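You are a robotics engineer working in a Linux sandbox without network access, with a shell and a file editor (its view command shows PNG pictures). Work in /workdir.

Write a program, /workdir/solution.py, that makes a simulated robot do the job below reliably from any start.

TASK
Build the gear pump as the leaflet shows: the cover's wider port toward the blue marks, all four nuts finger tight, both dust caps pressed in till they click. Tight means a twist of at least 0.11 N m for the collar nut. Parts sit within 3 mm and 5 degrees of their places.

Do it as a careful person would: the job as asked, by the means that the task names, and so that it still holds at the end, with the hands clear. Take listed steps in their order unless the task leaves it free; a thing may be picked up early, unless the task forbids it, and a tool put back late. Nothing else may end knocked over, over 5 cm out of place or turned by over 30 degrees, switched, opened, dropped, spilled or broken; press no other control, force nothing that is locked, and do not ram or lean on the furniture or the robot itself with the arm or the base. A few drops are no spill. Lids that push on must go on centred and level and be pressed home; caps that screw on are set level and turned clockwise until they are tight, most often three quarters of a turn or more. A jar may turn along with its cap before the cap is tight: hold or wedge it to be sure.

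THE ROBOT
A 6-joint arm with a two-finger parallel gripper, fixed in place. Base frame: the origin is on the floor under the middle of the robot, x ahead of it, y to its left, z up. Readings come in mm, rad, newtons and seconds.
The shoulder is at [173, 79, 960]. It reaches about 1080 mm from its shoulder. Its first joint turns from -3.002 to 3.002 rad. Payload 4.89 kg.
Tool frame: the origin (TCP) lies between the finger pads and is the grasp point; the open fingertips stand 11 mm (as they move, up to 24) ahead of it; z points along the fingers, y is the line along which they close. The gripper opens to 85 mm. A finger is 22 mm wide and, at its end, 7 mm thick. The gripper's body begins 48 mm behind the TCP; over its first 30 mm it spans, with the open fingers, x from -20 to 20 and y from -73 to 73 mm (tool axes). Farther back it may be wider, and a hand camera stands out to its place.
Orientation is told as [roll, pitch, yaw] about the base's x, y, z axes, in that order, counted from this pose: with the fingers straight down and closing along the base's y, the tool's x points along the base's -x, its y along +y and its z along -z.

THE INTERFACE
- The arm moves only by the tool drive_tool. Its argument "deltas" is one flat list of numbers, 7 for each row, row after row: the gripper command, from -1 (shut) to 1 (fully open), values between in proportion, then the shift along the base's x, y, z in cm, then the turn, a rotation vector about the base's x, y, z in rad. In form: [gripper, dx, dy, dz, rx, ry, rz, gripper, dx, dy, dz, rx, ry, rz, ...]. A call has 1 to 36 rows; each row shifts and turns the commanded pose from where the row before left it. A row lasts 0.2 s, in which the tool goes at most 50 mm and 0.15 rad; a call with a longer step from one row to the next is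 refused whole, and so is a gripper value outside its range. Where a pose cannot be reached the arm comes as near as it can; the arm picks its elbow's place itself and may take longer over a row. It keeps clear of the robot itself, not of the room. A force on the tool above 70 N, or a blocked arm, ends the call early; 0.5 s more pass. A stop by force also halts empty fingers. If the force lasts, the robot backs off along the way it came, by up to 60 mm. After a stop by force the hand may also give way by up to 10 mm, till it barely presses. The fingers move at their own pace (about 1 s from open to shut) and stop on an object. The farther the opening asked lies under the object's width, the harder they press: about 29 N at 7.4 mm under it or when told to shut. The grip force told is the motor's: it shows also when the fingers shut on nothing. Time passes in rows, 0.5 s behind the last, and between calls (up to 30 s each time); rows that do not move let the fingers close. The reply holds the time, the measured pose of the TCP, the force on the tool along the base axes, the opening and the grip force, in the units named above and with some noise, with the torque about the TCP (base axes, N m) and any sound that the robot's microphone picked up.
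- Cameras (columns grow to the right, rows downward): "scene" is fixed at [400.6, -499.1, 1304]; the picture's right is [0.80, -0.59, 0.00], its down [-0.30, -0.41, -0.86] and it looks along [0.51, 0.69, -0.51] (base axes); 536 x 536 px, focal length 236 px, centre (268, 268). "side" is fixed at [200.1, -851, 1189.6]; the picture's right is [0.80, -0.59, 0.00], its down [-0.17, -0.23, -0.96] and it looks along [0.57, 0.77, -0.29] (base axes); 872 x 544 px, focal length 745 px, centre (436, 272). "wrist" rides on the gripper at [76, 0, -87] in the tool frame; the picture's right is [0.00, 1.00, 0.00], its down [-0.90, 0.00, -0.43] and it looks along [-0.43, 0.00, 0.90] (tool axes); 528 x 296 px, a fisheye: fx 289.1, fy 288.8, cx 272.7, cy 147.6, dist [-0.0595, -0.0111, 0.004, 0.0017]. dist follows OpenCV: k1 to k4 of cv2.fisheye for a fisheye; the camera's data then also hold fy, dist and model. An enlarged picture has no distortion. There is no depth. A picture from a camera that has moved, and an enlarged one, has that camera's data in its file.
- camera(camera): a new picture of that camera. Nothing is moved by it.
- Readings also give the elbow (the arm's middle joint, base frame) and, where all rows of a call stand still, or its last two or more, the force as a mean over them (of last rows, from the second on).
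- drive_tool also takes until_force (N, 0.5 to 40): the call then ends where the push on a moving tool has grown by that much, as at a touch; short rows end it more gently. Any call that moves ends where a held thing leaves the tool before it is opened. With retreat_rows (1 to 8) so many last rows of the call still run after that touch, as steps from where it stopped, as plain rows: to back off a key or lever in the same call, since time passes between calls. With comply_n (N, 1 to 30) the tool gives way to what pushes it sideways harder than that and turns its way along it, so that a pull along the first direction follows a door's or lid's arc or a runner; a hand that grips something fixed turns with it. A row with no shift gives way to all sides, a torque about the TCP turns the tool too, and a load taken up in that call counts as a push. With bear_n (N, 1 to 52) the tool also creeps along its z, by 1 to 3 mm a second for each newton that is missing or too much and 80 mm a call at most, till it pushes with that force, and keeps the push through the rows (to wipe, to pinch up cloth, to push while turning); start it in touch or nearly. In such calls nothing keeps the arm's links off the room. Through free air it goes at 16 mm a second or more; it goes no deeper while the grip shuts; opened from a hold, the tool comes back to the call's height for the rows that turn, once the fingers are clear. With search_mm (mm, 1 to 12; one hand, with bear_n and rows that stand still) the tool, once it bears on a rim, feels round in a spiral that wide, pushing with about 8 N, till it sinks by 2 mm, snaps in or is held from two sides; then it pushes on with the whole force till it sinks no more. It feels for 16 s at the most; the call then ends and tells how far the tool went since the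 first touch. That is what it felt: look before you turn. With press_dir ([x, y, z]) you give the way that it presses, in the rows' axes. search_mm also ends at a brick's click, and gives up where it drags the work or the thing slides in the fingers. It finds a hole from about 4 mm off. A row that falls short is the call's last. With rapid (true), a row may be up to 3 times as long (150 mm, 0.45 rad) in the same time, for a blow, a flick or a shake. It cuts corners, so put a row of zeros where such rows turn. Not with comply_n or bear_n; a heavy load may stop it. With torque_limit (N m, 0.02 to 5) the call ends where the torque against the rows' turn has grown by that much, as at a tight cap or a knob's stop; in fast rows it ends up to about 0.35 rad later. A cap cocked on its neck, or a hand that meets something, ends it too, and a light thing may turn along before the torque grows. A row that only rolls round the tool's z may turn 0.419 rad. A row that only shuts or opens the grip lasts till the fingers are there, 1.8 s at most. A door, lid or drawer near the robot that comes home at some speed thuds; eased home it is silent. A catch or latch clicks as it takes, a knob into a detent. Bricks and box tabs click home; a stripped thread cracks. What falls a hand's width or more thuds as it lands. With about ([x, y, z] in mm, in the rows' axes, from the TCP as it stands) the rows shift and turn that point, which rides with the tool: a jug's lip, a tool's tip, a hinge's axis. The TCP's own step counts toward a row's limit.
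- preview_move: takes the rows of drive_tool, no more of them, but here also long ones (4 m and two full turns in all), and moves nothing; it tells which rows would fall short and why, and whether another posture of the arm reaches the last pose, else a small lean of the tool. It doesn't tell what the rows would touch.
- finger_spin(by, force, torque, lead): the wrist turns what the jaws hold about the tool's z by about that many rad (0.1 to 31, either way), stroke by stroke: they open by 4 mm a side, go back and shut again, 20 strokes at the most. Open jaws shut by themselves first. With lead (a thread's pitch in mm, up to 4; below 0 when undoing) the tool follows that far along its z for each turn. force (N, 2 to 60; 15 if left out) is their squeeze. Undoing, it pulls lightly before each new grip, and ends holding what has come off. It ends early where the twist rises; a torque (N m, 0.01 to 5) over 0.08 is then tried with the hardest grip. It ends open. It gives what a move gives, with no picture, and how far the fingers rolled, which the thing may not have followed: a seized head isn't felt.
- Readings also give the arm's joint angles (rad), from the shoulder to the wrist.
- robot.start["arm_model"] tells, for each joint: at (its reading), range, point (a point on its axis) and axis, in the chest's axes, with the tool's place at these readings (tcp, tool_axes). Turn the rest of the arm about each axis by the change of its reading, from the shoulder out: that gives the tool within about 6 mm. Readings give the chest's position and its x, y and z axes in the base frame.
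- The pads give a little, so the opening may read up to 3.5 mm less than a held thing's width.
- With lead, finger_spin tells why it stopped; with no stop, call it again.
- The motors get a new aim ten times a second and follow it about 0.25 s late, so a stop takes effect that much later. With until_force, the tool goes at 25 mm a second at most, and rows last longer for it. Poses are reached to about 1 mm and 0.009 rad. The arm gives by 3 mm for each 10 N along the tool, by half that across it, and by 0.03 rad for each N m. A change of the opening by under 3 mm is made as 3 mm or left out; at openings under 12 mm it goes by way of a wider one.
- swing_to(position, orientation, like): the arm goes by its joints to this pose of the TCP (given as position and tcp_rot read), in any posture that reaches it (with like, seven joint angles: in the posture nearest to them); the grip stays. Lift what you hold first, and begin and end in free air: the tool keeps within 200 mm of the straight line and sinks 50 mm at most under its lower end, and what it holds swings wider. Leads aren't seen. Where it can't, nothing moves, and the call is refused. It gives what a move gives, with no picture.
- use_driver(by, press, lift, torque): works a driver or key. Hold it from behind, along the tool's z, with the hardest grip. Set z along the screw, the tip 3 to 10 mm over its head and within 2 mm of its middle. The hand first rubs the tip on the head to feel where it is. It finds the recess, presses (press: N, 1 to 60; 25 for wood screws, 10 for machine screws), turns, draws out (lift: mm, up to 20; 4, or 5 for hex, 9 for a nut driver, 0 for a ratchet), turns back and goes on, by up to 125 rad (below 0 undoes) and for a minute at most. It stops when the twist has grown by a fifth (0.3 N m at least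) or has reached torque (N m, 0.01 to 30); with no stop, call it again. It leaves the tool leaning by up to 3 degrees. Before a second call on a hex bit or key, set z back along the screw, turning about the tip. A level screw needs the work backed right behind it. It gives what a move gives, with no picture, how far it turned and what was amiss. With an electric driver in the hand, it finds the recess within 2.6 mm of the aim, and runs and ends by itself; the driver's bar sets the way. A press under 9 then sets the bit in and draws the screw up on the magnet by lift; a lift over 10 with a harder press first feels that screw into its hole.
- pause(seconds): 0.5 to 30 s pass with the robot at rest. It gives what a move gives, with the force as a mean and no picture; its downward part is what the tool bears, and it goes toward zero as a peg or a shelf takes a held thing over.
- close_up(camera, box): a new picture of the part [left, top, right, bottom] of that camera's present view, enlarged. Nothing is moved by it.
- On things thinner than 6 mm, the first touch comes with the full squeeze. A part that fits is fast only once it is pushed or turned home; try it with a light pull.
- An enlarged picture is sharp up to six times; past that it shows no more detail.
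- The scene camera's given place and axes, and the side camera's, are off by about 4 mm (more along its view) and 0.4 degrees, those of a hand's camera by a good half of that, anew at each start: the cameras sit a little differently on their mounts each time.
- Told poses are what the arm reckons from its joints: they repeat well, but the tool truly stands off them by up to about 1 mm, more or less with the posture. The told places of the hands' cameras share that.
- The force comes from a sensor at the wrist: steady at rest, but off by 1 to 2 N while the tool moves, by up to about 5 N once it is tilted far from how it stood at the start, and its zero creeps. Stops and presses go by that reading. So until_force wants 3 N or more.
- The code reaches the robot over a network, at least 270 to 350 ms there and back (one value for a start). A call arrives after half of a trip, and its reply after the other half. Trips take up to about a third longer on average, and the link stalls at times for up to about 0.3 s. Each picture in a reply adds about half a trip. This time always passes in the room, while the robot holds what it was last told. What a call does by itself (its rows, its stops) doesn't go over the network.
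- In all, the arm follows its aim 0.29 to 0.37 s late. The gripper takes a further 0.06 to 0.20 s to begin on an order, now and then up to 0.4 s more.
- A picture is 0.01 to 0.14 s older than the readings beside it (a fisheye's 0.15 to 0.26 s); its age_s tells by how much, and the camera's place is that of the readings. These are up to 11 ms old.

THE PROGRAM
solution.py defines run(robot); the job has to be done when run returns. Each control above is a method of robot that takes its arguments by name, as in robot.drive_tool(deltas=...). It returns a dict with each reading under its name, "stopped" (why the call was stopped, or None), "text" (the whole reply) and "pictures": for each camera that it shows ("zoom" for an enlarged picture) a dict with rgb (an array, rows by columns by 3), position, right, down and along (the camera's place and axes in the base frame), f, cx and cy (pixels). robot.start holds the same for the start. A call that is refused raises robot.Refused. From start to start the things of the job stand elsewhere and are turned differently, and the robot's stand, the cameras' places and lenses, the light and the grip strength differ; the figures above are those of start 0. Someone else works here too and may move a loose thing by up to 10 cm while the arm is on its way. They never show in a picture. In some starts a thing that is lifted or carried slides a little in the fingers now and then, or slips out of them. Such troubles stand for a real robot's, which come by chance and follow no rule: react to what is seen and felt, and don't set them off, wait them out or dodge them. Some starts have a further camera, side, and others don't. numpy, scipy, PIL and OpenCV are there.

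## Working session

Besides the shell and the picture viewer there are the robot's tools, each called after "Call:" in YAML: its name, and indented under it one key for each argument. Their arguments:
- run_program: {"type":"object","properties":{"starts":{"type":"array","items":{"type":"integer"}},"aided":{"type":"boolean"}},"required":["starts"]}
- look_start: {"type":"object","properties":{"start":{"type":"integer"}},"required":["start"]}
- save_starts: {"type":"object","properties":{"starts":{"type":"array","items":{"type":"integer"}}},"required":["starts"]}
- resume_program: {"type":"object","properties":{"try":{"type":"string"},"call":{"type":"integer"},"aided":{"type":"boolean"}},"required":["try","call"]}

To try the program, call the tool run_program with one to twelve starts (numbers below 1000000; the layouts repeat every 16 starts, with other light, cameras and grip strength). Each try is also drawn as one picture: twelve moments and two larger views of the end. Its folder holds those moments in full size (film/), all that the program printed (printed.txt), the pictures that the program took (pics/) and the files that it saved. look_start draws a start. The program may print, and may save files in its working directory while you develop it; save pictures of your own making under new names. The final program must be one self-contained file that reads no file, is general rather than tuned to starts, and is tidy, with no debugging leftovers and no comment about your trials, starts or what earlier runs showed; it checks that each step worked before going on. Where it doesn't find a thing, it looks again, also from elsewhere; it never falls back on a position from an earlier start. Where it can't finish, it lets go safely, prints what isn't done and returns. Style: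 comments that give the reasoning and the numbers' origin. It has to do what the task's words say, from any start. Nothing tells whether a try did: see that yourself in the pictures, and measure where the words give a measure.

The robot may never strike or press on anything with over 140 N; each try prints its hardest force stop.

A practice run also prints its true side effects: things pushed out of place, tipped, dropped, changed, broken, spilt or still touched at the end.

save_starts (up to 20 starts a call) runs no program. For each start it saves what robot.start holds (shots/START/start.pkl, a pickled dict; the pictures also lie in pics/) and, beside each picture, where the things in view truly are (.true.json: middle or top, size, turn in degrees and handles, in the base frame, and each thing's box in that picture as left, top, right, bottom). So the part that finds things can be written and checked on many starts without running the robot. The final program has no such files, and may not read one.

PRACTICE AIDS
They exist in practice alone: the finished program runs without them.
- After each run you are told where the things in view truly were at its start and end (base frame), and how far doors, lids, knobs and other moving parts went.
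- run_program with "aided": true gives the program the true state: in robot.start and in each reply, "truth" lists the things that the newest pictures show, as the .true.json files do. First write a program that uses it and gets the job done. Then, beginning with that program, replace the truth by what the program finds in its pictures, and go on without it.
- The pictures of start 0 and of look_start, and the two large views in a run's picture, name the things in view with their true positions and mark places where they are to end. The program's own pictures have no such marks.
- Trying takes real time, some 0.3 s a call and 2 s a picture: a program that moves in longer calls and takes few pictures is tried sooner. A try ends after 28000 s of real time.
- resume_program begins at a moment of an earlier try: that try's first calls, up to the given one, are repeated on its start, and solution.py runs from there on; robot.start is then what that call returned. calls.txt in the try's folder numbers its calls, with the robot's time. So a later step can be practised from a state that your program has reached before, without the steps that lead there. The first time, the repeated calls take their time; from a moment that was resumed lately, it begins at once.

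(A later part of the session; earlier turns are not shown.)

View /tmp/m0.png

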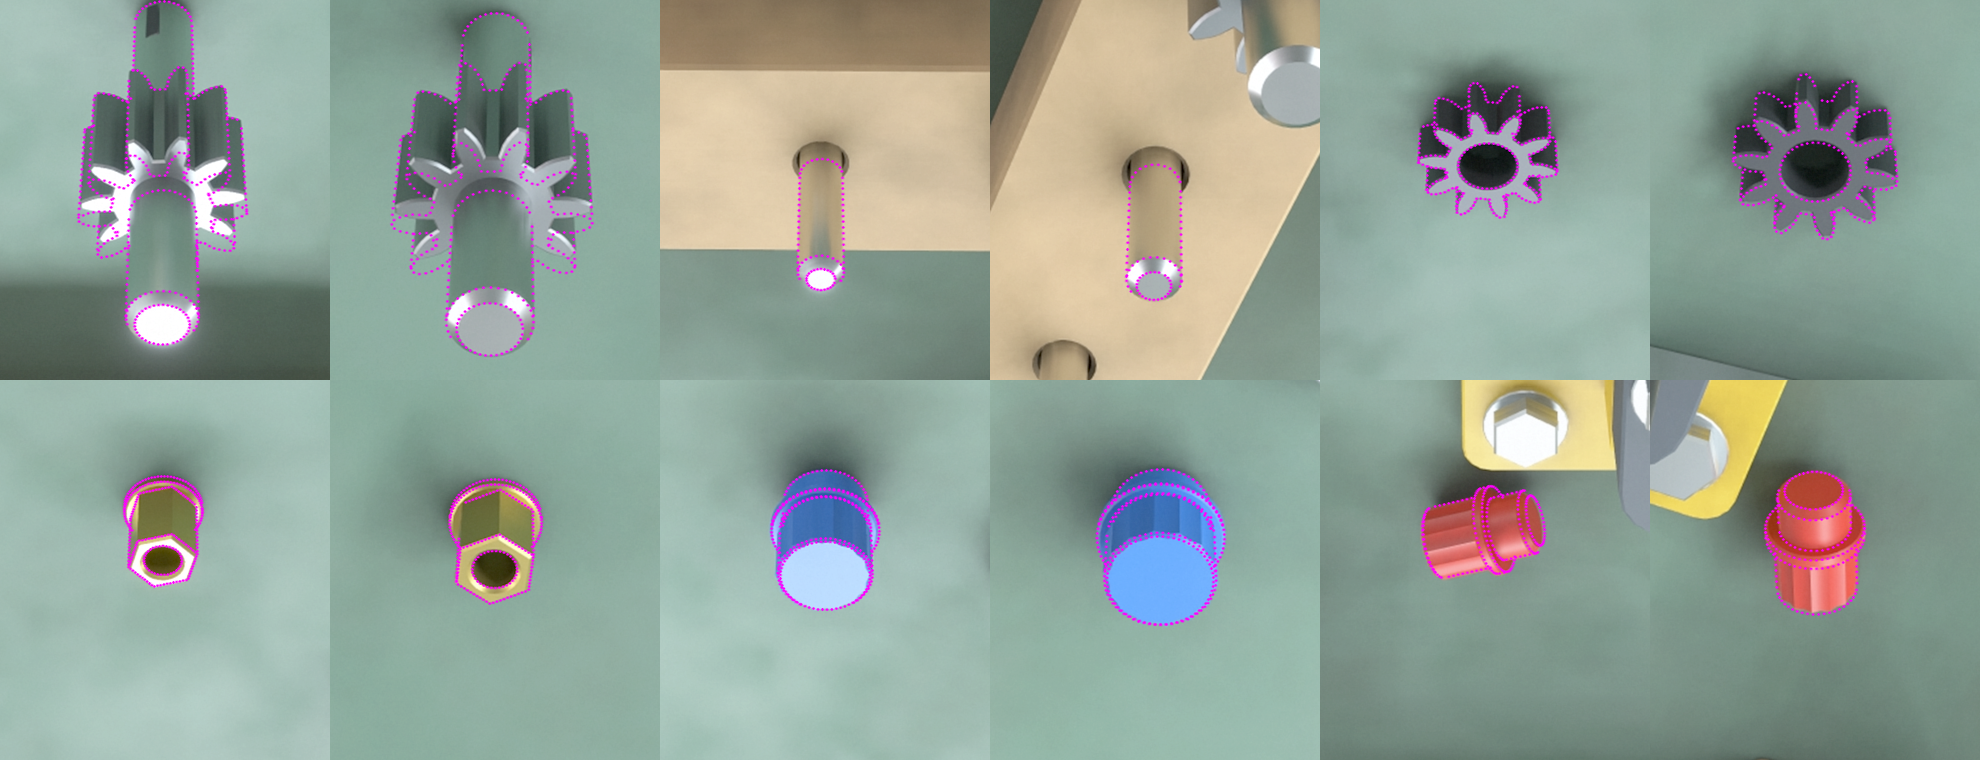

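```bash
cd /workdir && ls -la . src dev runs && cat src/a_head.py src/b_shapes.py
```

```text
.:
total 68
drwxr-xr-x  9 agent agent  4096 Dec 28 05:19 .
drwxr-xr-x 22 root  root   4096 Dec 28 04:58 ..
drwxr-xr-x  2 agent agent  4096 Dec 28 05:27 __pycache__
drwxr-xr-x  2 agent agent  4096 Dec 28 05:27 dev
drwxr-xr-x  2 agent agent  4096 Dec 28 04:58 pics
drwxr-xr-x  9 agent agent  4096 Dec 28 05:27 runs
drwxr-xr-x 26 agent agent  4096 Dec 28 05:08 shots
-rw-r--r--  1 agent agent 29147 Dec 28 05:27 solution.py
drwxr-xr-x  2 agent agent  4096 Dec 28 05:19 src
drwxr-xr-x  3 agent agent  4096 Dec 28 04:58 start0

dev:
total 80
drwxr-xr-x 2 agent agent 4096 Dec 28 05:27 .
drwxr-xr-x 9 agent agent 4096 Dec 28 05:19 ..
-rw-r--r-- 1 agent agent 2158 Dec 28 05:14 ba0.py
-rw-r--r-- 1 agent agent 1988 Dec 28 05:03 base0.py
-rw-r--r-- 1 agent agent 3041 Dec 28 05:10 base1.py
-rwxr-xr-x 1 agent agent  212 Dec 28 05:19 build.sh
-rw-r--r-- 1 agent agent 1640 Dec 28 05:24 dims.py
-rw-r--r-- 1 agent agent 1683 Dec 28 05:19 e1.py
-rw-r--r-- 1 agent agent 1153 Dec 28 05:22 e2.py
-rw-r--r-- 1 agent agent  711 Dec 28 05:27 e3.py
-rw-r--r-- 1 agent agent  744 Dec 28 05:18 lib.py
-rw-r--r-- 1 agent agent  751 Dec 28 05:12 mont.py
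-rw-r--r-- 1 agent agent 1574 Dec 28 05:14 ortho.py
-rw-r--r-- 1 agent agent  677 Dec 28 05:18 t1.py
-rw-r--r-- 1 agent agent 3238 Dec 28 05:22 t2.py
-rw-r--r-- 1 agent agent 1054 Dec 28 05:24 t3.py
-rw-r--r-- 1 agent agent 2886 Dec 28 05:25 t4.py
-rw-r--r-- 1 agent agent  240 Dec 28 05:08 truth.py
-rw-r--r-- 1 agent agent 1511 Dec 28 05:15 v1.py
-rw-r--r-- 1 agent agent  914 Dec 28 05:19 x_dbg.py

runs:
total 36
drwxr-xr-x 9 agent agent 4096 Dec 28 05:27 .
drwxr-xr-x 9 agent agent 4096 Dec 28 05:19 ..
drwxr-xr-x 4 agent agent 4096 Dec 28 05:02 002_start0
drwxr-xr-x 4 agent agent 4096 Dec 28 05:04 003_start0
drwxr-xr-x 4 agent agent 4096 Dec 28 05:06 004_start0
drwxr-xr-x 4 agent agent 4096 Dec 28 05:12 006_start1
drwxr-xr-x 4 agent agent 4096 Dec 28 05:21 007_start17
drwxr-xr-x 4 agent agent 4096 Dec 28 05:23 008_start17
drwxr-xr-x 4 agent agent 4096 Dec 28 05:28 009_start0

src:
total 44
drwxr-xr-x 2 agent agent  4096 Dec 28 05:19 .
drwxr-xr-x 9 agent agent  4096 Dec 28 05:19 ..
-rw-r--r-- 1 agent agent  1554 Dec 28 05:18 a_head.py
-rw-r--r-- 1 agent agent  9426 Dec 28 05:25 b_shapes.py
-rw-r--r-- 1 agent agent 10043 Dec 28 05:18 c_vision.py
-rw-r--r-- 1 agent agent  6499 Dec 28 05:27 d_arm.py
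"""Build the gear pump: find each part with the hand camera, set it in the leaflet's order, check it.

Lengths are in mm, angles in rad, forces in N.  A pose is a 4 x 4 matrix in the base frame unless
its name says otherwise.  Every part's own z is its upward axis when built in, with 0 at its foot.
"""
import itertools

import cv2
import numpy as np
from scipy.spatial.transform import Rotation

X, Y, Z = np.eye(3)


# ------------------------------------------------------------------------------------- geometry

def turn(vector):
    return Rotation.from_rotvec(vector).as_matrix()


def turn_vector(matrix):
    return Rotation.from_matrix(matrix[:3, :3]).as_rotvec()


def pose(point=(0, 0, 0), axes=np.eye(3)):
    result = np.eye(4)
    result[:3, :3], result[:3, 3] = axes, point
    return result


def inverse(frame):
    return pose(-frame[:3, :3].T @ frame[:3, 3], frame[:3, :3].T)


def carry(frame, points):
    """Points given in `frame`, told in the frame that `frame` stands in."""
    return np.asarray(points, float) @ frame[:3, :3].T + frame[:3, 3]


def shifted(frame, vector):
    return pose(frame[:3, 3] + vector, frame[:3, :3])


def heading(vector):
    return np.arctan2(vector[1], vector[0])


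def level(angle):
    return np.array([np.cos(angle), np.sin(angle), 0.0])


def wrap(angle, period=2 * np.pi):
    return (angle + period / 2) % period - period / 2


def length(vector):
    return np.linalg.norm(vector, axis=-1)


def angle_between(a, b):
    return np.arccos(np.clip(a @ b / (length(a) * length(b)), -1, 1))


# --------------------------------------------------------------------------------------- shapes

def circle(radius, x=0.0, y=0.0):
    a = np.linspace(0, 2 * np.pi, max(24, int(6 * radius)), endpoint=False)
    return np.c_[x + radius * np.cos(a), y + radius * np.sin(a)]


def oblong(half_x, half_y, corner, x=0.0, y=0.0):
    points = []
    for k, (sx, sy) in enumerate(((1, 1), (-1, 1), (-1, -1), (1, -1))):
        for a in (k + np.linspace(0, 1, 6)) * np.pi / 2:
            points.append((x + sx * (half_x - corner) + corner * np.cos(a),
                           y + sy * (half_y - corner) + corner * np.sin(a)))
    return np.array(points)


def hexagon(flats):
    """Two flats face along x."""
    return np.array([level(a)[:2] for a in (np.arange(6) + 0.5) * np.pi / 3]) * flats / np.sqrt(3)


def toothed():
    """Ten teeth, one of them along x; a flank is given as (radius, half width)."""
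    flank = [(9.2, 1.55), (11.6, 1.75), (13.3, 1.4), (14.8, 0.6)]
    tooth = np.array([(r, -w, 0) for r, w in flank] + [(r, w, 0) for r, w in flank[::-1]])
    return np.vstack([tooth @ turn(Z * k * np.pi / 5).T for k in range(10)])[:, :2]


def cavity(radius, apart):
    """Two overlapping bores."""
    half = np.pi - np.arccos(apart / radius)
    arc = np.array([level(a)[:2] * radius + (apart, 0) for a in np.linspace(-half, half, 60)[:-1]])
    return np.vstack([arc, -arc])


class Prism:
    """An outline drawn out from `low` to `high`, with through holes and bevelled ends."""

    def __init__(self, outline, low, high, holes=(), bevel=(0, 0), marks=()):
        self.outline, self.low, self.high = outline, low, high
        self.holes, self.bevel, self.marks = holes, bevel, marks


class Shape:
    """A union of prisms that can tell which of its edges a camera sees."""
    CELL = 0.25

    def __init__(self, *prisms, spacing=1.0):
        self.prisms, self.spacing = prisms, spacing
        self.cuts = np.unique([z for p in prisms for z in (p.low, p.high)]).astype(float)
        self.half = np.abs(np.vstack([p.outline for p in prisms])).max(axis=0)
        self.height = self.cuts[-1]
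        self.middle = Z * (self.cuts[0] + self.cuts[-1]) / 2
        self.radius = length(np.r_[self.half, self.height - self.middle[2]])
        self.rims = np.vstack([rim for p in prisms for rim in self._rims(p)])
        self.slabs = np.array([self._slab(z) for z in (self.cuts[1:] + self.cuts[:-1]) / 2])
        self.corners = np.vstack([np.c_[p.outline, np.full(len(p.outline), z)]
                                  for p in prisms for z in (p.low, p.high)])

    def _samples(self, loop):
        """Evenly spread points of a closed line, and its direction at each."""
        sides = np.roll(loop, -1, axis=0) - loop
        ends = np.cumsum(length(sides))
        count = max(12, int(ends[-1] / self.spacing))
        at = (np.arange(count) + 0.5) * ends[-1] / count
        k = np.searchsorted(ends, at)
        along = sides[k] / length(sides[k])[:, None]
        return loop[k] + sides[k] - along * (ends[k] - at)[:, None], along

    def _rims(self, prism):
        """Rows of: point, direction, and the normals of the two faces that meet there."""
        loops = [(prism.outline, 1)] + [(h, -1) for h in prism.holes] + [(m, 0) for m in prism.marks]
        for loop, side in loops:
            xy, along = self._samples(loop)
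            flat = np.zeros((len(xy), 1))
            wall = side * np.c_[along[:, 1], -along[:, 0], flat]
            for z, up, bevel in ((prism.low, -1, prism.bevel[0]), (prism.high, 1, prism.bevel[1])):
                point, face = np.c_[xy, flat + z], np.c_[flat, flat, flat + up]
                if side == 1 and bevel:
                    slope = (wall + face) / np.sqrt(2)
                    yield np.c_[point - wall * bevel, along, flat, face, slope]
                    yield np.c_[point - face * bevel, along, flat, wall, slope]
                elif side or up == 1:
                    yield np.c_[point, along, flat, face, wall if side == 1 else face]

    def _slab(self, z):
        """The section at height z as a raster, a cell thinner so that no face hides itself."""
        raster = np.zeros((2 * self.half[::-1] / self.CELL).astype(int) + 9, np.uint8)
        for prism in (p for p in self.prisms if p.low < z < p.high):
            for loop, value in [(prism.outline, 1)] + [(h, 0) for h in prism.holes]:
                cells = (loop + self.half) / self.CELL + 4
                cv2.fillPoly(raster, [np.round(cells * 16).astype(np.int32)], value, shift=4)
        return cv2.erode(raster, np.ones((5, 5), np.uint8)).astype(bool)

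    def contains(self, points):
        slab = np.searchsorted(self.cuts, points[..., 2]) - 1
        near = (slab >= 0) & (slab < len(self.slabs)) & (np.abs(points[..., :2]) < self.half).all(-1)
        cell = ((points[near][:, :2] + self.half) / self.CELL + 4.5).astype(int)
        near[near] = self.slabs[slab[near], cell[:, 1], cell[:, 0]]
        return near

    def hides(self, points, eye):
        """Which of the points (own frame) lie behind this shape for a camera at `eye`."""
        ray = (eye - points) / length(eye - points)[:, None]
        box = np.array([np.r_[-self.half, self.cuts[0]], np.r_[self.half, self.height]])
        hits = (box[:, None] - points) / np.where(np.abs(ray) < 1e-9, 1e-9, ray)
        enter, leave = np.maximum(hits.min(0).max(1), 0.6), hits.max(0).min(1)
        hidden = leave > enter
        if hidden.any():
            span = (leave - enter)[hidden, None]
            steps = enter[hidden, None] + span * np.linspace(0, 1, int(min(span.max(), 70)) + 3)
            marched = points[hidden, None] + ray[hidden, None] * steps[..., None]
            hidden[hidden] = self.contains(marched).any(axis=1)
        return hidden

    def edges(self, eye):
        """Points and directions of the rims and outlines that are seen from `eye` (own frame)."""
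        ray = (eye - self.rims[:, :3]) / length(eye - self.rims[:, :3])[:, None]
        facing = np.maximum((ray * self.rims[:, 6:9]).sum(1), (ray * self.rims[:, 9:]).sum(1)) > 0.06
        found = [self.rims[facing, :6]]
        for prism in self.prisms:
            sides = np.roll(prism.outline, -1, axis=0) - prism.outline
            to_eye = eye[:2] - prism.outline
            front = sides[:, 1] * to_eye[:, 0] > sides[:, 0] * to_eye[:, 1]
            for corner in prism.outline[front != np.roll(front, 1)]:
                steep = length(eye[:2] - corner) / length(eye - np.r_[corner, prism.high])
                step = self.spacing / max(steep, 0.05)
                zs = np.arange(prism.low + prism.bevel[0] + step / 2, prism.high - prism.bevel[1], step)
                found.append(np.array([np.r_[corner, z, Z] for z in zs]).reshape(-1, 6))
        found = np.vstack(found)
        found = found[~self.hides(found[:, :3], eye)]
        return found[:, :3], found[:, 3:]


# All sizes were measured on enlarged pictures of the parts, rectified onto their faces.  The pump's
# frame has its origin on top of the base plate, between the bores, and x toward the blue marks.
STUDS = [(34, 20), (-34, -20), (34, -20), (-34, 20)]  # crosswise, the order for the nuts
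STUD_TOP = 76.1
DOWEL = 36.0
BORE = 12.75
DECK = 46.0  # top of the base plate over the bench
WIDE_PORT, NARROW_PORT = 13.0, -14.0
STUD_HOLES = [circle(4.5, x, y) for x, y in STUDS]
DOWEL_HOLES = [circle(4.3, x) for x in (DOWEL, -DOWEL)]
BORES = [circle(6.3, x) for x in (BORE, -BORE)]
PLATE = oblong(44, 29, 7)
BLUE_MARKS = [oblong(8, 25, 2, 82), oblong(18, 7, 2, 52, 41.4)]
RACK_TOP = 41.0
RACK_HOLES = {"drive": -71.0, "idler": -15.0, "pin": 33.0, "other pin": 75.0}

FIXTURE = Shape(
    Prism(oblong(95.1, 50.2, 7), -45.5, -38.2, marks=BLUE_MARKS),
    *[Prism(oblong(10.6, 29.7, 1, x), -38.2, -19.2) for x in (52.8, -52.8)],
    Prism(oblong(65.9, 32.7, 10), -19.2, 0,
          holes=[circle(r, side * x) for r, x in ((4.0, DOWEL), (6.2, BORE)) for side in (1, -1)]),
    *[Prism(circle(8.8, x), 0, 1.5) for x in (56, -56)],
    *[Prism(circle(3.7, x, y), 0, STUD_TOP, bevel=(0, 1.3)) for x, y in STUDS], spacing=1.5)
RACK = Shape(Prism(oblong(95, 22, 2), 0, RACK_TOP), spacing=3)
PIN = Shape(Prism(circle(4), 0, 61, bevel=(1.4, 1.4)), spacing=0.7)


def shaft_gear(below, outline):
    return Shape(Prism(circle(6), 0, below, bevel=(1.5, 0)), Prism(outline, below, below + 19.7),
                 Prism(circle(6), below + 19.7, below + 44, bevel=(0, 1.5)))


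def dust_cap(plug):
    return Shape(Prism(circle(plug), 0, 9, bevel=(1.2, 0)), Prism(circle(plug + 2.5), 9, 11),
                 Prism(circle(plug + 0.9), 11, 23, bevel=(0, 0.7)))


DRIVE, IDLER = shaft_gear(35, toothed()), shaft_gear(15, toothed())
THICK = Shape(Prism(PLATE, 0, 20, holes=STUD_HOLES + DOWEL_HOLES + [cavity(15.5, BORE)]), spacing=1.5)
THIN = Shape(Prism(PLATE, 0, 10, holes=STUD_HOLES + DOWEL_HOLES + [cavity(15.5, BORE)]), spacing=1.5)
CENTRE = Shape(Prism(PLATE, 0, 10, holes=STUD_HOLES + DOWEL_HOLES + BORES), spacing=1.5)
COVER = Shape(Prism(PLATE, 0, 24, holes=STUD_HOLES,
                    marks=[circle(r + ring, x) for r, x in ((9.3, WIDE_PORT), (6.8, NARROW_PORT))
                           for ring in (0, 3.2)]), spacing=1.5)
NARROW = Shape(Prism(toothed(), 0, 9.8, holes=[circle(6.25)]))
NUT = Shape(Prism(circle(8.3), 0, 1.8), Prism(hexagon(13), 1.8, 17, holes=[circle(4)]), spacing=0.7)
BLUE_CAP, RED_CAP = dust_cap(9.0), dust_cap(6.5)
```

```bash
cd /workdir && cat src/c_vision.py src/d_arm.py dev/build.sh dev/x_dbg.py dev/lib.py dev/mont.py dev/truth.py; cat /tmp/t.py
```

```text
# ------------------------------------------------------------------------- pictures and fitting

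class View:
    """A picture with the pose of its camera.  `hand` lists the solids of the hand that are in it."""

    def __init__(self, picture, frame, hand=()):
        self.picture, self.frame, self.hand = picture, frame, hand
        self.rgb = np.asarray(picture["rgb"])
        self.size = np.array(self.rgb.shape[1::-1])
        self.focal = np.array([picture["f"], picture.get("fy", picture["f"])])
        self.centre = np.array([picture["cx"], picture["cy"]]) - 0.5
        self.lens = picture.get("dist")
        # The root evens out the contrast of edges on dark and on bright parts.
        soft = cv2.GaussianBlur(np.sqrt(self.rgb.astype(np.float32) / 255), (0, 0), 0.9)
        self.slope = [cv2.Sobel(soft, cv2.CV_32F, *order, scale=1 / 8) for order in ((1, 0), (0, 1))]
        # Most of a picture is plain, so its median slope is the camera's grain.
        self.grain = max(float(np.median(length(np.dstack(self.slope)))), 0.0012)

    @property
    def eye(self):
        return self.frame[:3, 3]

    def _bend(self, angle):
        return angle * (1 + sum(k * angle ** (2 * i + 2) for i, k in enumerate(self.lens)))

    def project(self, points):
        local = (points - self.eye) @ self.frame[:3, :3]
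        if self.lens is None:
            scale = 1 / np.maximum(local[..., 2], 1e-3)
        else:
            out = np.maximum(length(local[..., :2]), 1e-9)
            scale = self._bend(np.arctan2(out, local[..., 2])) / out
        return self.centre + self.focal * local[..., :2] * scale[..., None]

    def onto(self, pixels, z):
        """Where the rays through these pixels meet the level z."""
        flat = (np.asarray(pixels, float) - self.centre) / self.focal
        if self.lens is not None:
            angle = out = np.maximum(length(flat), 1e-9)
            for _ in range(8):
                angle = angle + out - self._bend(angle)
            flat = flat * (np.tan(angle) / out)[..., None]
        ray = np.concatenate([flat, np.ones_like(flat[..., :1])], -1) @ self.frame[:3, :3].T
        return self.eye + ray * ((z - self.eye[2]) / ray[..., 2:])

    def inside(self, pixels, border=2):
        return ((pixels >= border) & (pixels < self.size - 1 - border)).all(-1)

    def scale(self, point):
        """Pixels to the mm at that point."""
        step = self.project(np.array([point, point + self.frame[:3, 0]]))
        return length(step[1] - step[0])

    def sample(self, image, pixels):
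        pixels = np.asarray(pixels, np.float32)
        return cv2.remap(image, pixels[..., 0], pixels[..., 1], cv2.INTER_LINEAR)

    def unhidden(self, points, solids=()):
        seen = np.ones(len(points), bool)
        for shape, frame in (*self.hand, *solids):
            back = inverse(frame)
            seen &= ~shape.hides(carry(back, points), carry(back, self.eye))
        return seen

    def outline(self, shape, frame, solids=()):
        """The shape's edge points that are seen (own frame), their pixels and normals there."""
        points, along = shape.edges(carry(inverse(frame), self.eye))
        pixels = self.project(carry(frame, points))
        keep = self.inside(pixels) & self.unhidden(carry(frame, points), solids)
        along = self.project(carry(frame, points[keep] + 0.1 * along[keep])) - pixels[keep]
        normals = np.c_[along[:, 1], -along[:, 0]] / np.maximum(length(along), 1e-9)[:, None]
        return points[keep], pixels[keep], normals

    def edgeness(self, dx, dy, nx, ny):
        """Slope across an edge of that normal, less the slope along it, in units of the grain."""
        return np.maximum(length(dx * nx + dy * ny) - length(dx * ny - dy * nx), 0) / self.grain

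    def match(self, shape, frame, reach, solids=()):
        """For each seen edge point, the picture's edge within `reach` mm across it."""
        points, pixels, normals = self.outline(shape, frame, solids)
        if len(points) < 8:
            return np.zeros((0, 3)), np.zeros((0, 2)), np.zeros((0, 2)), np.zeros(0)
        span = max(reach * self.scale(carry(frame, shape.middle)), 1.5)
        steps = np.arange(-np.ceil(2 * span) - 1, np.ceil(2 * span) + 2) / 2
        across = pixels[:, None] + normals[:, None] * steps[:, None]
        dx, dy = (self.sample(image, across) for image in self.slope)
        strength = self.edgeness(dx, dy, normals[:, :1, None], normals[:, 1:, None])
        before, here, after = strength[:, :-2], strength[:, 1:-1], strength[:, 2:]
        worth = (here > before) * (here >= after) * here / (here + 6)
        k = (worth * np.exp(-(steps[1:-1] / span) ** 2)).argmax(axis=1)
        before, here, after, worth = (a[np.arange(len(k)), k] for a in (before, here, after, worth))
        offset = steps[k + 1] + 0.25 * (after - before) / np.maximum(2 * here - before - after, 1e-6)
        return points, pixels + normals * np.where(worth > 0, offset, 0)[:, None], normals, worth

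    def misses(self, frame, matches):
        """How far (mm) the matched edges lie from where the pose puts them."""
        points, targets, normals, _ = matches
        if not len(points):
            return np.zeros(0)
        points = carry(frame, points)
        return ((self.project(points) - targets) * normals).sum(1) / self.scale(points.mean(axis=0))

    def support(self, shape, frame, solids=()):
        """The share of the seen edge points that lie on a plain edge of the picture."""
        matches = self.match(shape, frame, 0.6, solids)
        if not len(matches[0]):
            return 0.0
        allowed = max(0.45, 0.9 / self.scale(carry(frame, shape.middle)))
        return float(np.mean((np.abs(self.misses(frame, matches)) < allowed) & (matches[3] > 0.3)))

    def search(self, shape, frames, reach, solids=(), best=3):
        """Slide each pose over the bench by up to `reach`; the best as (score, pose)."""
        middle = carry(frames[0], shape.middle)
        shrink = min(1.0, 1.5 / self.scale(middle))  # cells of 0.7 mm are fine enough to start a fit
        span = int(np.ceil(reach * self.scale(middle) * shrink))
        around = int(1.3 * shape.radius * self.scale(middle) + span / shrink) + 4
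        low = np.clip(self.project(middle).astype(int) - around, 0, self.size - 8)
        high = np.clip(self.project(middle).astype(int) + around, low + 8, self.size)
        dx, dy = (image[low[1]:high[1], low[0]:high[0]] for image in self.slope)
        maps = []
        for a in np.arange(8) * np.pi / 8:
            edge = self.edgeness(dx, dy, *level(a)[:2].astype(np.float32)).astype(np.float32)
            edge = cv2.dilate(edge / (edge + 6), np.ones((int(1 / shrink) | 1,) * 2, np.uint8))
            edge = cv2.resize(edge, None, fx=shrink, fy=shrink, interpolation=cv2.INTER_AREA)
            edge = cv2.GaussianBlur(edge, (0, 0), 0.7)
            # Less its surroundings, so that clutter scores no better than a plain bench.
            maps.append(np.pad(edge - 0.7 * cv2.GaussianBlur(edge, (0, 0), 4), span + 1))
        windows = np.lib.stride_tricks.sliding_window_view(np.array(maps), (2 * span + 1,) * 2, (1, 2))
        found = []
        for frame in frames:
            _, pixels, normals = self.outline(shape, frame, solids)
            cells = np.round((pixels - low + 0.5) * shrink + 0.5).astype(int)
            keep = ((cells >= 0) & (cells < windows.shape[2:0:-1])).all(1)
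            if keep.sum() < 8:
                continue
            bins = np.round(heading(normals[keep].T) * 8 / np.pi).astype(int) % 8
            scores = windows[bins, cells[keep, 1], cells[keep, 0]].sum(axis=0) / (keep.sum() + 10)
            slide = (np.array(np.unravel_index(scores.argmax(), scores.shape))[::-1] - span) / shrink
            middle = carry(frame, shape.middle)
            moved = self.onto(self.project(middle) + slide, middle[2])
            found.append((float(scores.max()), shifted(frame, moved - middle)))
        return sorted(found, key=lambda item: -item[0])[:best]


def settle(misses, worth, state, spread, tolerance):
    """Robust least squares for a state whose entries are expected within `spread` of zero."""
    free = np.flatnonzero(spread)
    state = state.copy()
    base = misses(state)
    slopes = np.array([(misses(state + 0.01 * spread * (np.arange(len(state)) == k)) - base) / 0.01
                       for k in free]).T
    step = np.zeros(len(free))
    for _ in range(5):
        # Neighbouring edge points share their errors, so each counts as good to 1 mm only.
        weight = worth / (1 + ((base + slopes @ step) / tolerance) ** 2) ** 2
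        step = -np.linalg.solve(slopes.T * weight @ slopes + np.eye(len(free)),
                                slopes.T * weight @ base + state[free] / spread[free])
    state[free] += step * spread[free]
    return state


def nudged(frame, state, pivot, axes=np.eye(3)):
    """The pose shifted by state[:3] and turned about `pivot` by state[3:], both along `axes`."""
    rotation = turn(axes @ state[3:6])
    return pose(pivot + rotation @ (frame[:3, 3] - pivot) + axes @ state[:3], rotation @ frame[:3, :3])


def fit(shape, frame, views, spread, solids=(), axes=np.eye(3), reaches=(1.8, 1.2, 0.8, 0.6)):
    """Draw a pose onto the pictures' edges.  Returns the pose and its support."""
    pivot, state, spread = carry(frame, shape.middle), np.zeros(6), np.array(spread, float)
    for reach in reaches:
        matches = [view.match(shape, nudged(frame, state, pivot, axes), reach, solids) for view in views]
        worth = np.concatenate([m[3] for m in matches])
        if not len(worth):
            return frame, 0.0

        def misses(trial):
            placed = nudged(frame, trial, pivot, axes)
            return np.concatenate([view.misses(placed, m) for view, m in zip(views, matches)])

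        state = settle(misses, worth, state, spread, 0.8 * reach)
    frame = nudged(frame, state, pivot, axes)
    return frame, float(np.mean([view.support(shape, frame, solids) for view in views]))


# ------------------------------------------------------------------------------------------ arm

FINGERS_DOWN = np.diag([-1.0, 1.0, -1.0])
FULL_OPENING = 85.0


def hand_axes(yaw, tilt=0.0):
    """Fingers down, the camera looking toward `yaw`; a tilt swings the fingertips that way."""
    return turn(Z * yaw) @ turn(-Y * tilt) @ FINGERS_DOWN


def fingertip(opening):
    """How far the fingertips stand ahead of the TCP: they ride on links of 57 mm."""
    return np.sqrt(57.15 ** 2 - (opening / 2 - 5) ** 2) - 32.5


def finger_solids(opening, tool):
    return [(FINGER, tool @ pose((0, side * opening / 2, fingertip(opening)), np.diag([side, side, 1.0])))
            for side in (1, -1)]


FINGER = Shape(Prism(oblong(11.5, 4.5, 0.1, 0, 3.5), -38, 0.5), Prism(oblong(8, 5, 0.1, 0, 11), -38, -10),
               Prism(oblong(14, 15, 0.1, 0, 20), -75, -33), spacing=10)


class Kinematics:
    """The arm's joints as the robot describes them, for many postures at once."""

    def __init__(self, start):
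        model = start["arm_model"]
        chest = pose(start["chest position"], np.array(start["chest axes"]).T)
        self.at, self.limits = np.array(model["at"]), np.array(model["range"])
        self.points = carry(chest, model["point"])
        self.axes = np.array(model["axis"]) @ chest[:3, :3].T
        self.tool = chest @ pose(model["tcp"], np.array(model["tool_axes"]).T)

    def forward(self, joints):
        """Tool poses, and each joint's point and axis."""
        moved = np.tile(np.eye(4), (len(joints), 1, 1))
        points, axes = [], []
        for point, axis, angle in zip(self.points, self.axes, (joints - self.at).T):
            points.append(moved[:, :3, :3] @ point + moved[:, :3, 3])
            axes.append(moved[:, :3, :3] @ axis)
            step = np.tile(np.eye(4), (len(joints), 1, 1))
            step[:, :3, :3] = turn(angle[:, None] * axis)
            step[:, :3, 3] = point - step[:, :3, :3] @ point
            moved = moved @ step
        return moved @ self.tool, np.stack(points, 1), np.stack(axes, 1)

    def solve(self, tools):
        """Joint angles in the starting posture's family, and which of the poses they reach."""
        tools = np.asarray(tools)
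        joints = np.tile(self.at, (len(tools), 1))
        joints[:, 0] += wrap(heading((tools[:, :3, 3] - self.points[0]).T)
                             - heading(self.tool[:3, 3] - self.points[0]))
        for _ in range(40):
            now, points, axes = self.forward(joints)
            twist = Rotation.from_matrix(tools[:, :3, :3] @ now[:, :3, :3].transpose(0, 2, 1)).as_rotvec()
            error = np.c_[tools[:, :3, 3] - now[:, :3, 3], 200 * twist]
            if np.abs(error).max() < 0.2:
                break
            slopes = np.concatenate([np.cross(axes, now[:, None, :3, 3] - points), 200 * axes], -1)
            step = np.linalg.solve(slopes @ slopes.transpose(0, 2, 1) + 25 * np.eye(7),
                                   slopes @ error[..., None])[..., 0]
            joints += step / np.maximum(1, np.abs(step).max(1, keepdims=True) / 0.4)
            joints[:, 6] = wrap(joints[:, 6])
            joints[:, 3] = np.maximum(joints[:, 3], 0.16)  # a stretched elbow has no reach to spare
        inside = (joints >= self.limits[:, 0] - 1e-6) & (joints <= self.limits[:, 1] + 1e-6)
        return joints, (length(error) < 1.5) & inside.all(1) & (np.abs(joints[:, 6]) < 2.9)


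class Arm:
    """Moves by poses rather than rows, and takes pictures with the hand camera."""

    def __init__(self, robot):
        self.robot, self.kinematics = robot, Kinematics(robot.start)
        self.read(robot.start)
        self.aim, self.asked = self.tool, FULL_OPENING
        self.lens = robot.start["pictures"]["wrist"]
        self.mount = inverse(self.tool) @ self.told(self.lens)

    @staticmethod
    def told(picture):
        axes = Rotation.from_matrix(np.c_[picture["right"], picture["down"], picture["along"]])
        return pose(picture["position"], axes.as_matrix())

    def read(self, reply):
        self.reply = reply
        self.tool = pose(reply["position"],
                         Rotation.from_euler("xyz", reply["tcp_rot"]).as_matrix() @ FINGERS_DOWN)
        self.force, self.opening = np.array(reply["ft_force"]), reply["gripper_width"]
        self.joints = np.array(reply["joint angles"])
        return reply

    def go(self, *goals, opening=None, stride=40.0, swing=0.12, rest=0, **options):
        """Straight through the goals, `stride` mm a row.  False if the move was cut short."""
        self.asked = self.asked if opening is None else float(np.clip(opening, 0, FULL_OPENING))
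        grip = 2 * self.asked / FULL_OPENING - 1
        rows = []
        for goal in goals:
            shift, twist = goal[:3, 3] - self.aim[:3, 3], turn_vector(goal @ inverse(self.aim))
            count = int(np.ceil(max(length(shift) / stride, length(twist) / swing, 1)))
            # The robot rounds each row to 0.1 mm; rounding the running sum keeps that from adding up.
            path = np.round(np.linspace(0 * shift, shift, count + 1), 1)
            twist = np.round(twist / count, 4)
            rows += [[grip, *(step / 10), *twist] for step in np.diff(path, axis=0)]
            self.aim = pose(self.aim[:3, 3] + path[-1], turn(twist * count) @ self.aim[:3, :3])
        rows += [[grip, 0, 0, 0, 0, 0, 0]] * rest
        for k in range(0, len(rows), 36):
            reply = self.read(self.robot.drive_tool(deltas=np.ravel(rows[k:k + 36]).tolist(), **options))
            if reply["stopped"] or "out of reach" in reply["text"]:
                self.aim = self.tool
                return False
        return True

    def picture(self, point=None, radius=None):
        """The hand camera's whole view, or enlarged to `radius` mm around a point."""
        if point is None:
            picture = self.robot.camera(camera="wrist")["pictures"]["wrist"]
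        else:
            wide = View(self.lens, self.tool @ self.mount)
            # Below 88 px across, six times enlarged, there is no more detail.
            half = np.minimum(max(radius * wide.scale(point), 44), wide.size.min() / 2)
            middle = np.clip(wide.project(point), half, wide.size - half)
            box = [float(x) for x in (*(middle - half), *(middle + half))]
            picture = self.robot.close_up(camera="wrist", box=box)["pictures"]["zoom"]
        return View(picture, self.tool @ self.mount, finger_solids(self.opening, self.tool))

#!/bin/bash
# build.sh [extra files]: solution.py from src plus development extras
cd /workdir; cat src/[a-y]_*.py "$@" > solution.py; python3 -m py_compile solution.py && echo built $(wc -l < solution.py) lines
import pickle
np.set_printoptions(suppress=True,precision=2,linewidth=170)
OUT=[]
def keep(tag,arm,view,**kw):
    OUT.append(dict(tag=tag,pic=view.picture,frame=view.frame,tool=arm.tool,q=arm.joints,w=arm.opening,**kw))
def dump(): pickle.dump(OUT,open('out.pkl','wb'))
def say(tag,arm):
    r=arm.reply
    print(tag,'p',arm.tool[:3,3],'aim-p',arm.aim[:3,3]-arm.tool[:3,3],'rot',r['tcp_rot'],'F',arm.force,'T',r['wrist_torque'],'w',arm.opening,r['gripper_force'],'t',r['time_s'],'|',r['stopped'],'|',[l for l in r['text'].split('\n') if l.split(':')[0] not in ('time_s','position','tcp_rot','ft_force','wrist_torque','gripper_width','gripper_force','joint angles','elbow','chest position','chest axes',"joints allow a turn about the tool's z of")])
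def view_pose(arm,P,yaw,ang,dist,tilt=0):
    R=hand_axes(yaw,tilt); cam=P-level(yaw)*dist*np.sin(ang)+Z*dist*np.cos(ang)
    return pose(cam-R@arm.mount[:3,3],R)
import sys,glob,pickle,time
import numpy as np
np.set_printoptions(suppress=True,precision=2,linewidth=170)
sys.path.insert(0,'/workdir/dev')
exec(compile(''.join(open(f).read() for f in sorted(glob.glob('/workdir/src/[a-y]_*.py'))),'sol','exec'))
from mont import mont
def told(pic): return pose(pic['position'],np.array([pic['right'],pic['down'],pic['along']]).T)
def draw(view,items,gamma=0.7,up=1,solids=()):
    im=(255*(view.rgb/255.)**gamma).astype(np.uint8)
    if up!=1: im=cv2.resize(im,None,fx=up,fy=up,interpolation=cv2.INTER_CUBIC)
    for shape,fr in items:
        for u in view.outline(shape,fr,solids)[1]:
            cv2.circle(im,tuple(int(round(x*16)) for x in (u+0.5)*up-0.5),12,(255,0,255),-1,cv2.LINE_AA,4)
    return im
import cv2,numpy as np
def mont(ims,cols,size=None,out='/tmp/m0.png',labels=None,gamma=1.0):
    r=[]
    for i,im in enumerate(ims):
        im=np.ascontiguousarray(im)
        if im.ndim==2: im=np.dstack([im]*3)
        if gamma!=1: im=(255*(im/255.)**gamma).astype(np.uint8)
        if size: im=cv2.resize(im,size,interpolation=cv2.INTER_AREA)
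        im=im.copy()
        if labels: cv2.putText(im,str(labels[i]),(3,14),0,0.45,(255,255,0),1)
        r.append(im)
    h=max(i.shape[0] for i in r); w=max(i.shape[1] for i in r)
    r=[np.pad(i,((0,h-i.shape[0]),(0,w-i.shape[1]),(0,0))) for i in r]
    while len(r)%cols: r.append(np.zeros_like(r[0]))
    cv2.imwrite(out,np.vstack([np.hstack(r[i:i+cols]) for i in range(0,len(r),cols)])[:,:,::-1])
import json,glob,numpy as np
def truth(s):
    T={}
    for f in glob.glob(f'/workdir/shots/{s}/pics/000_*.true.json'):
        for t in json.load(open(f))['things']: T[(t['name'],tuple(t['centre']))]=t
    return [T[k] for k in sorted(T)]
from lib import *
from ortho import plane
o=pickle.load(open(sorted(glob.glob('runs/*'))[-1]+'/out.pkl','rb'))
ims=[]
for i,e in enumerate(o):
    T=e['tool']; print(e['w'])
    ex=T[:3,0] if i==0 else T[:3,1]
    ims.append(plane(e['pic'],T[:3,3]+Z*60,ex,Z,(120 if i==0 else 80),100,0.28,10,gamma=0.5))
mont(ims[:3],3)
```

```bash
cd /workdir && cp /tmp/t.py dev/t5.py && cat dev/ortho.py && python3 dev/t5.py
```

```text
import numpy as np,cv2
def projN(pic,P):
    q=(P-pic['position'])@np.array([pic['right'],pic['down'],pic['along']]).T
    if 'dist' in pic:
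        r=np.hypot(q[...,0],q[...,1]); th=np.arctan2(r,q[...,2]); k=pic['dist']
        s=th*(1+k[0]*th**2+k[1]*th**4+k[2]*th**6+k[3]*th**8)/np.maximum(r,1e-9)
        return np.stack([pic['cx']+pic['f']*q[...,0]*s,pic['cy']+pic['fy']*q[...,1]*s],-1)
    return np.stack([pic['cx']+pic['f']*q[...,0]/q[...,2],pic['cy']+pic['f']*q[...,1]/q[...,2]],-1)
def plane(pic,c,ex,ey,hx,hy,res,grid=5,gamma=0.7):
    xs=np.arange(-hx,hx,res)+res/2; ys=-(np.arange(-hy,hy,res)+res/2)
    P=np.array(c,float)+xs[None,:,None]*np.array(ex,float)+ys[:,None,None]*np.array(ey,float)
    u=projN(pic,P).astype(np.float32)-0.5
    im=cv2.remap(pic['rgb'],u[...,0],u[...,1],cv2.INTER_LINEAR)
    im=(255*(im/255.)**gamma).astype(np.uint8)
    if grid:
        ov=im.copy()
        for x in np.arange(-(hx//grid)*grid,hx,grid):
            cv2.line(ov,(int((x+hx)/res),0),(int((x+hx)/res),im.shape[0]),(255,0,0) if x%(2*grid)==0 else (255,255,255),1)
        for y in np.arange(-(hy//grid)*grid,hy,grid):
            cv2.line(ov,(0,int((hy-y)/res)),(im.shape[1],int((hy-y)/res)),(255,0,0) if y%(2*grid)==0 else (255,255,255),1)
        im=cv2.addWeighted(im,0.7,ov,0.3,0)
        for x in np.arange(-(hx//(2*grid))*2*grid,hx,2*grid): cv2.putText(im,'%d'%x,(int((x+hx)/res)-6,im.shape[0]-3),0,0.35,(255,255,0),1)
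        for y in np.arange(-(hy//(2*grid))*2*grid,hy,2*grid): cv2.putText(im,'%d'%y,(0,int((hy-y)/res)+4),0,0.35,(255,255,0),1)
    return im
30.5
30.5
85.1
8.7
```

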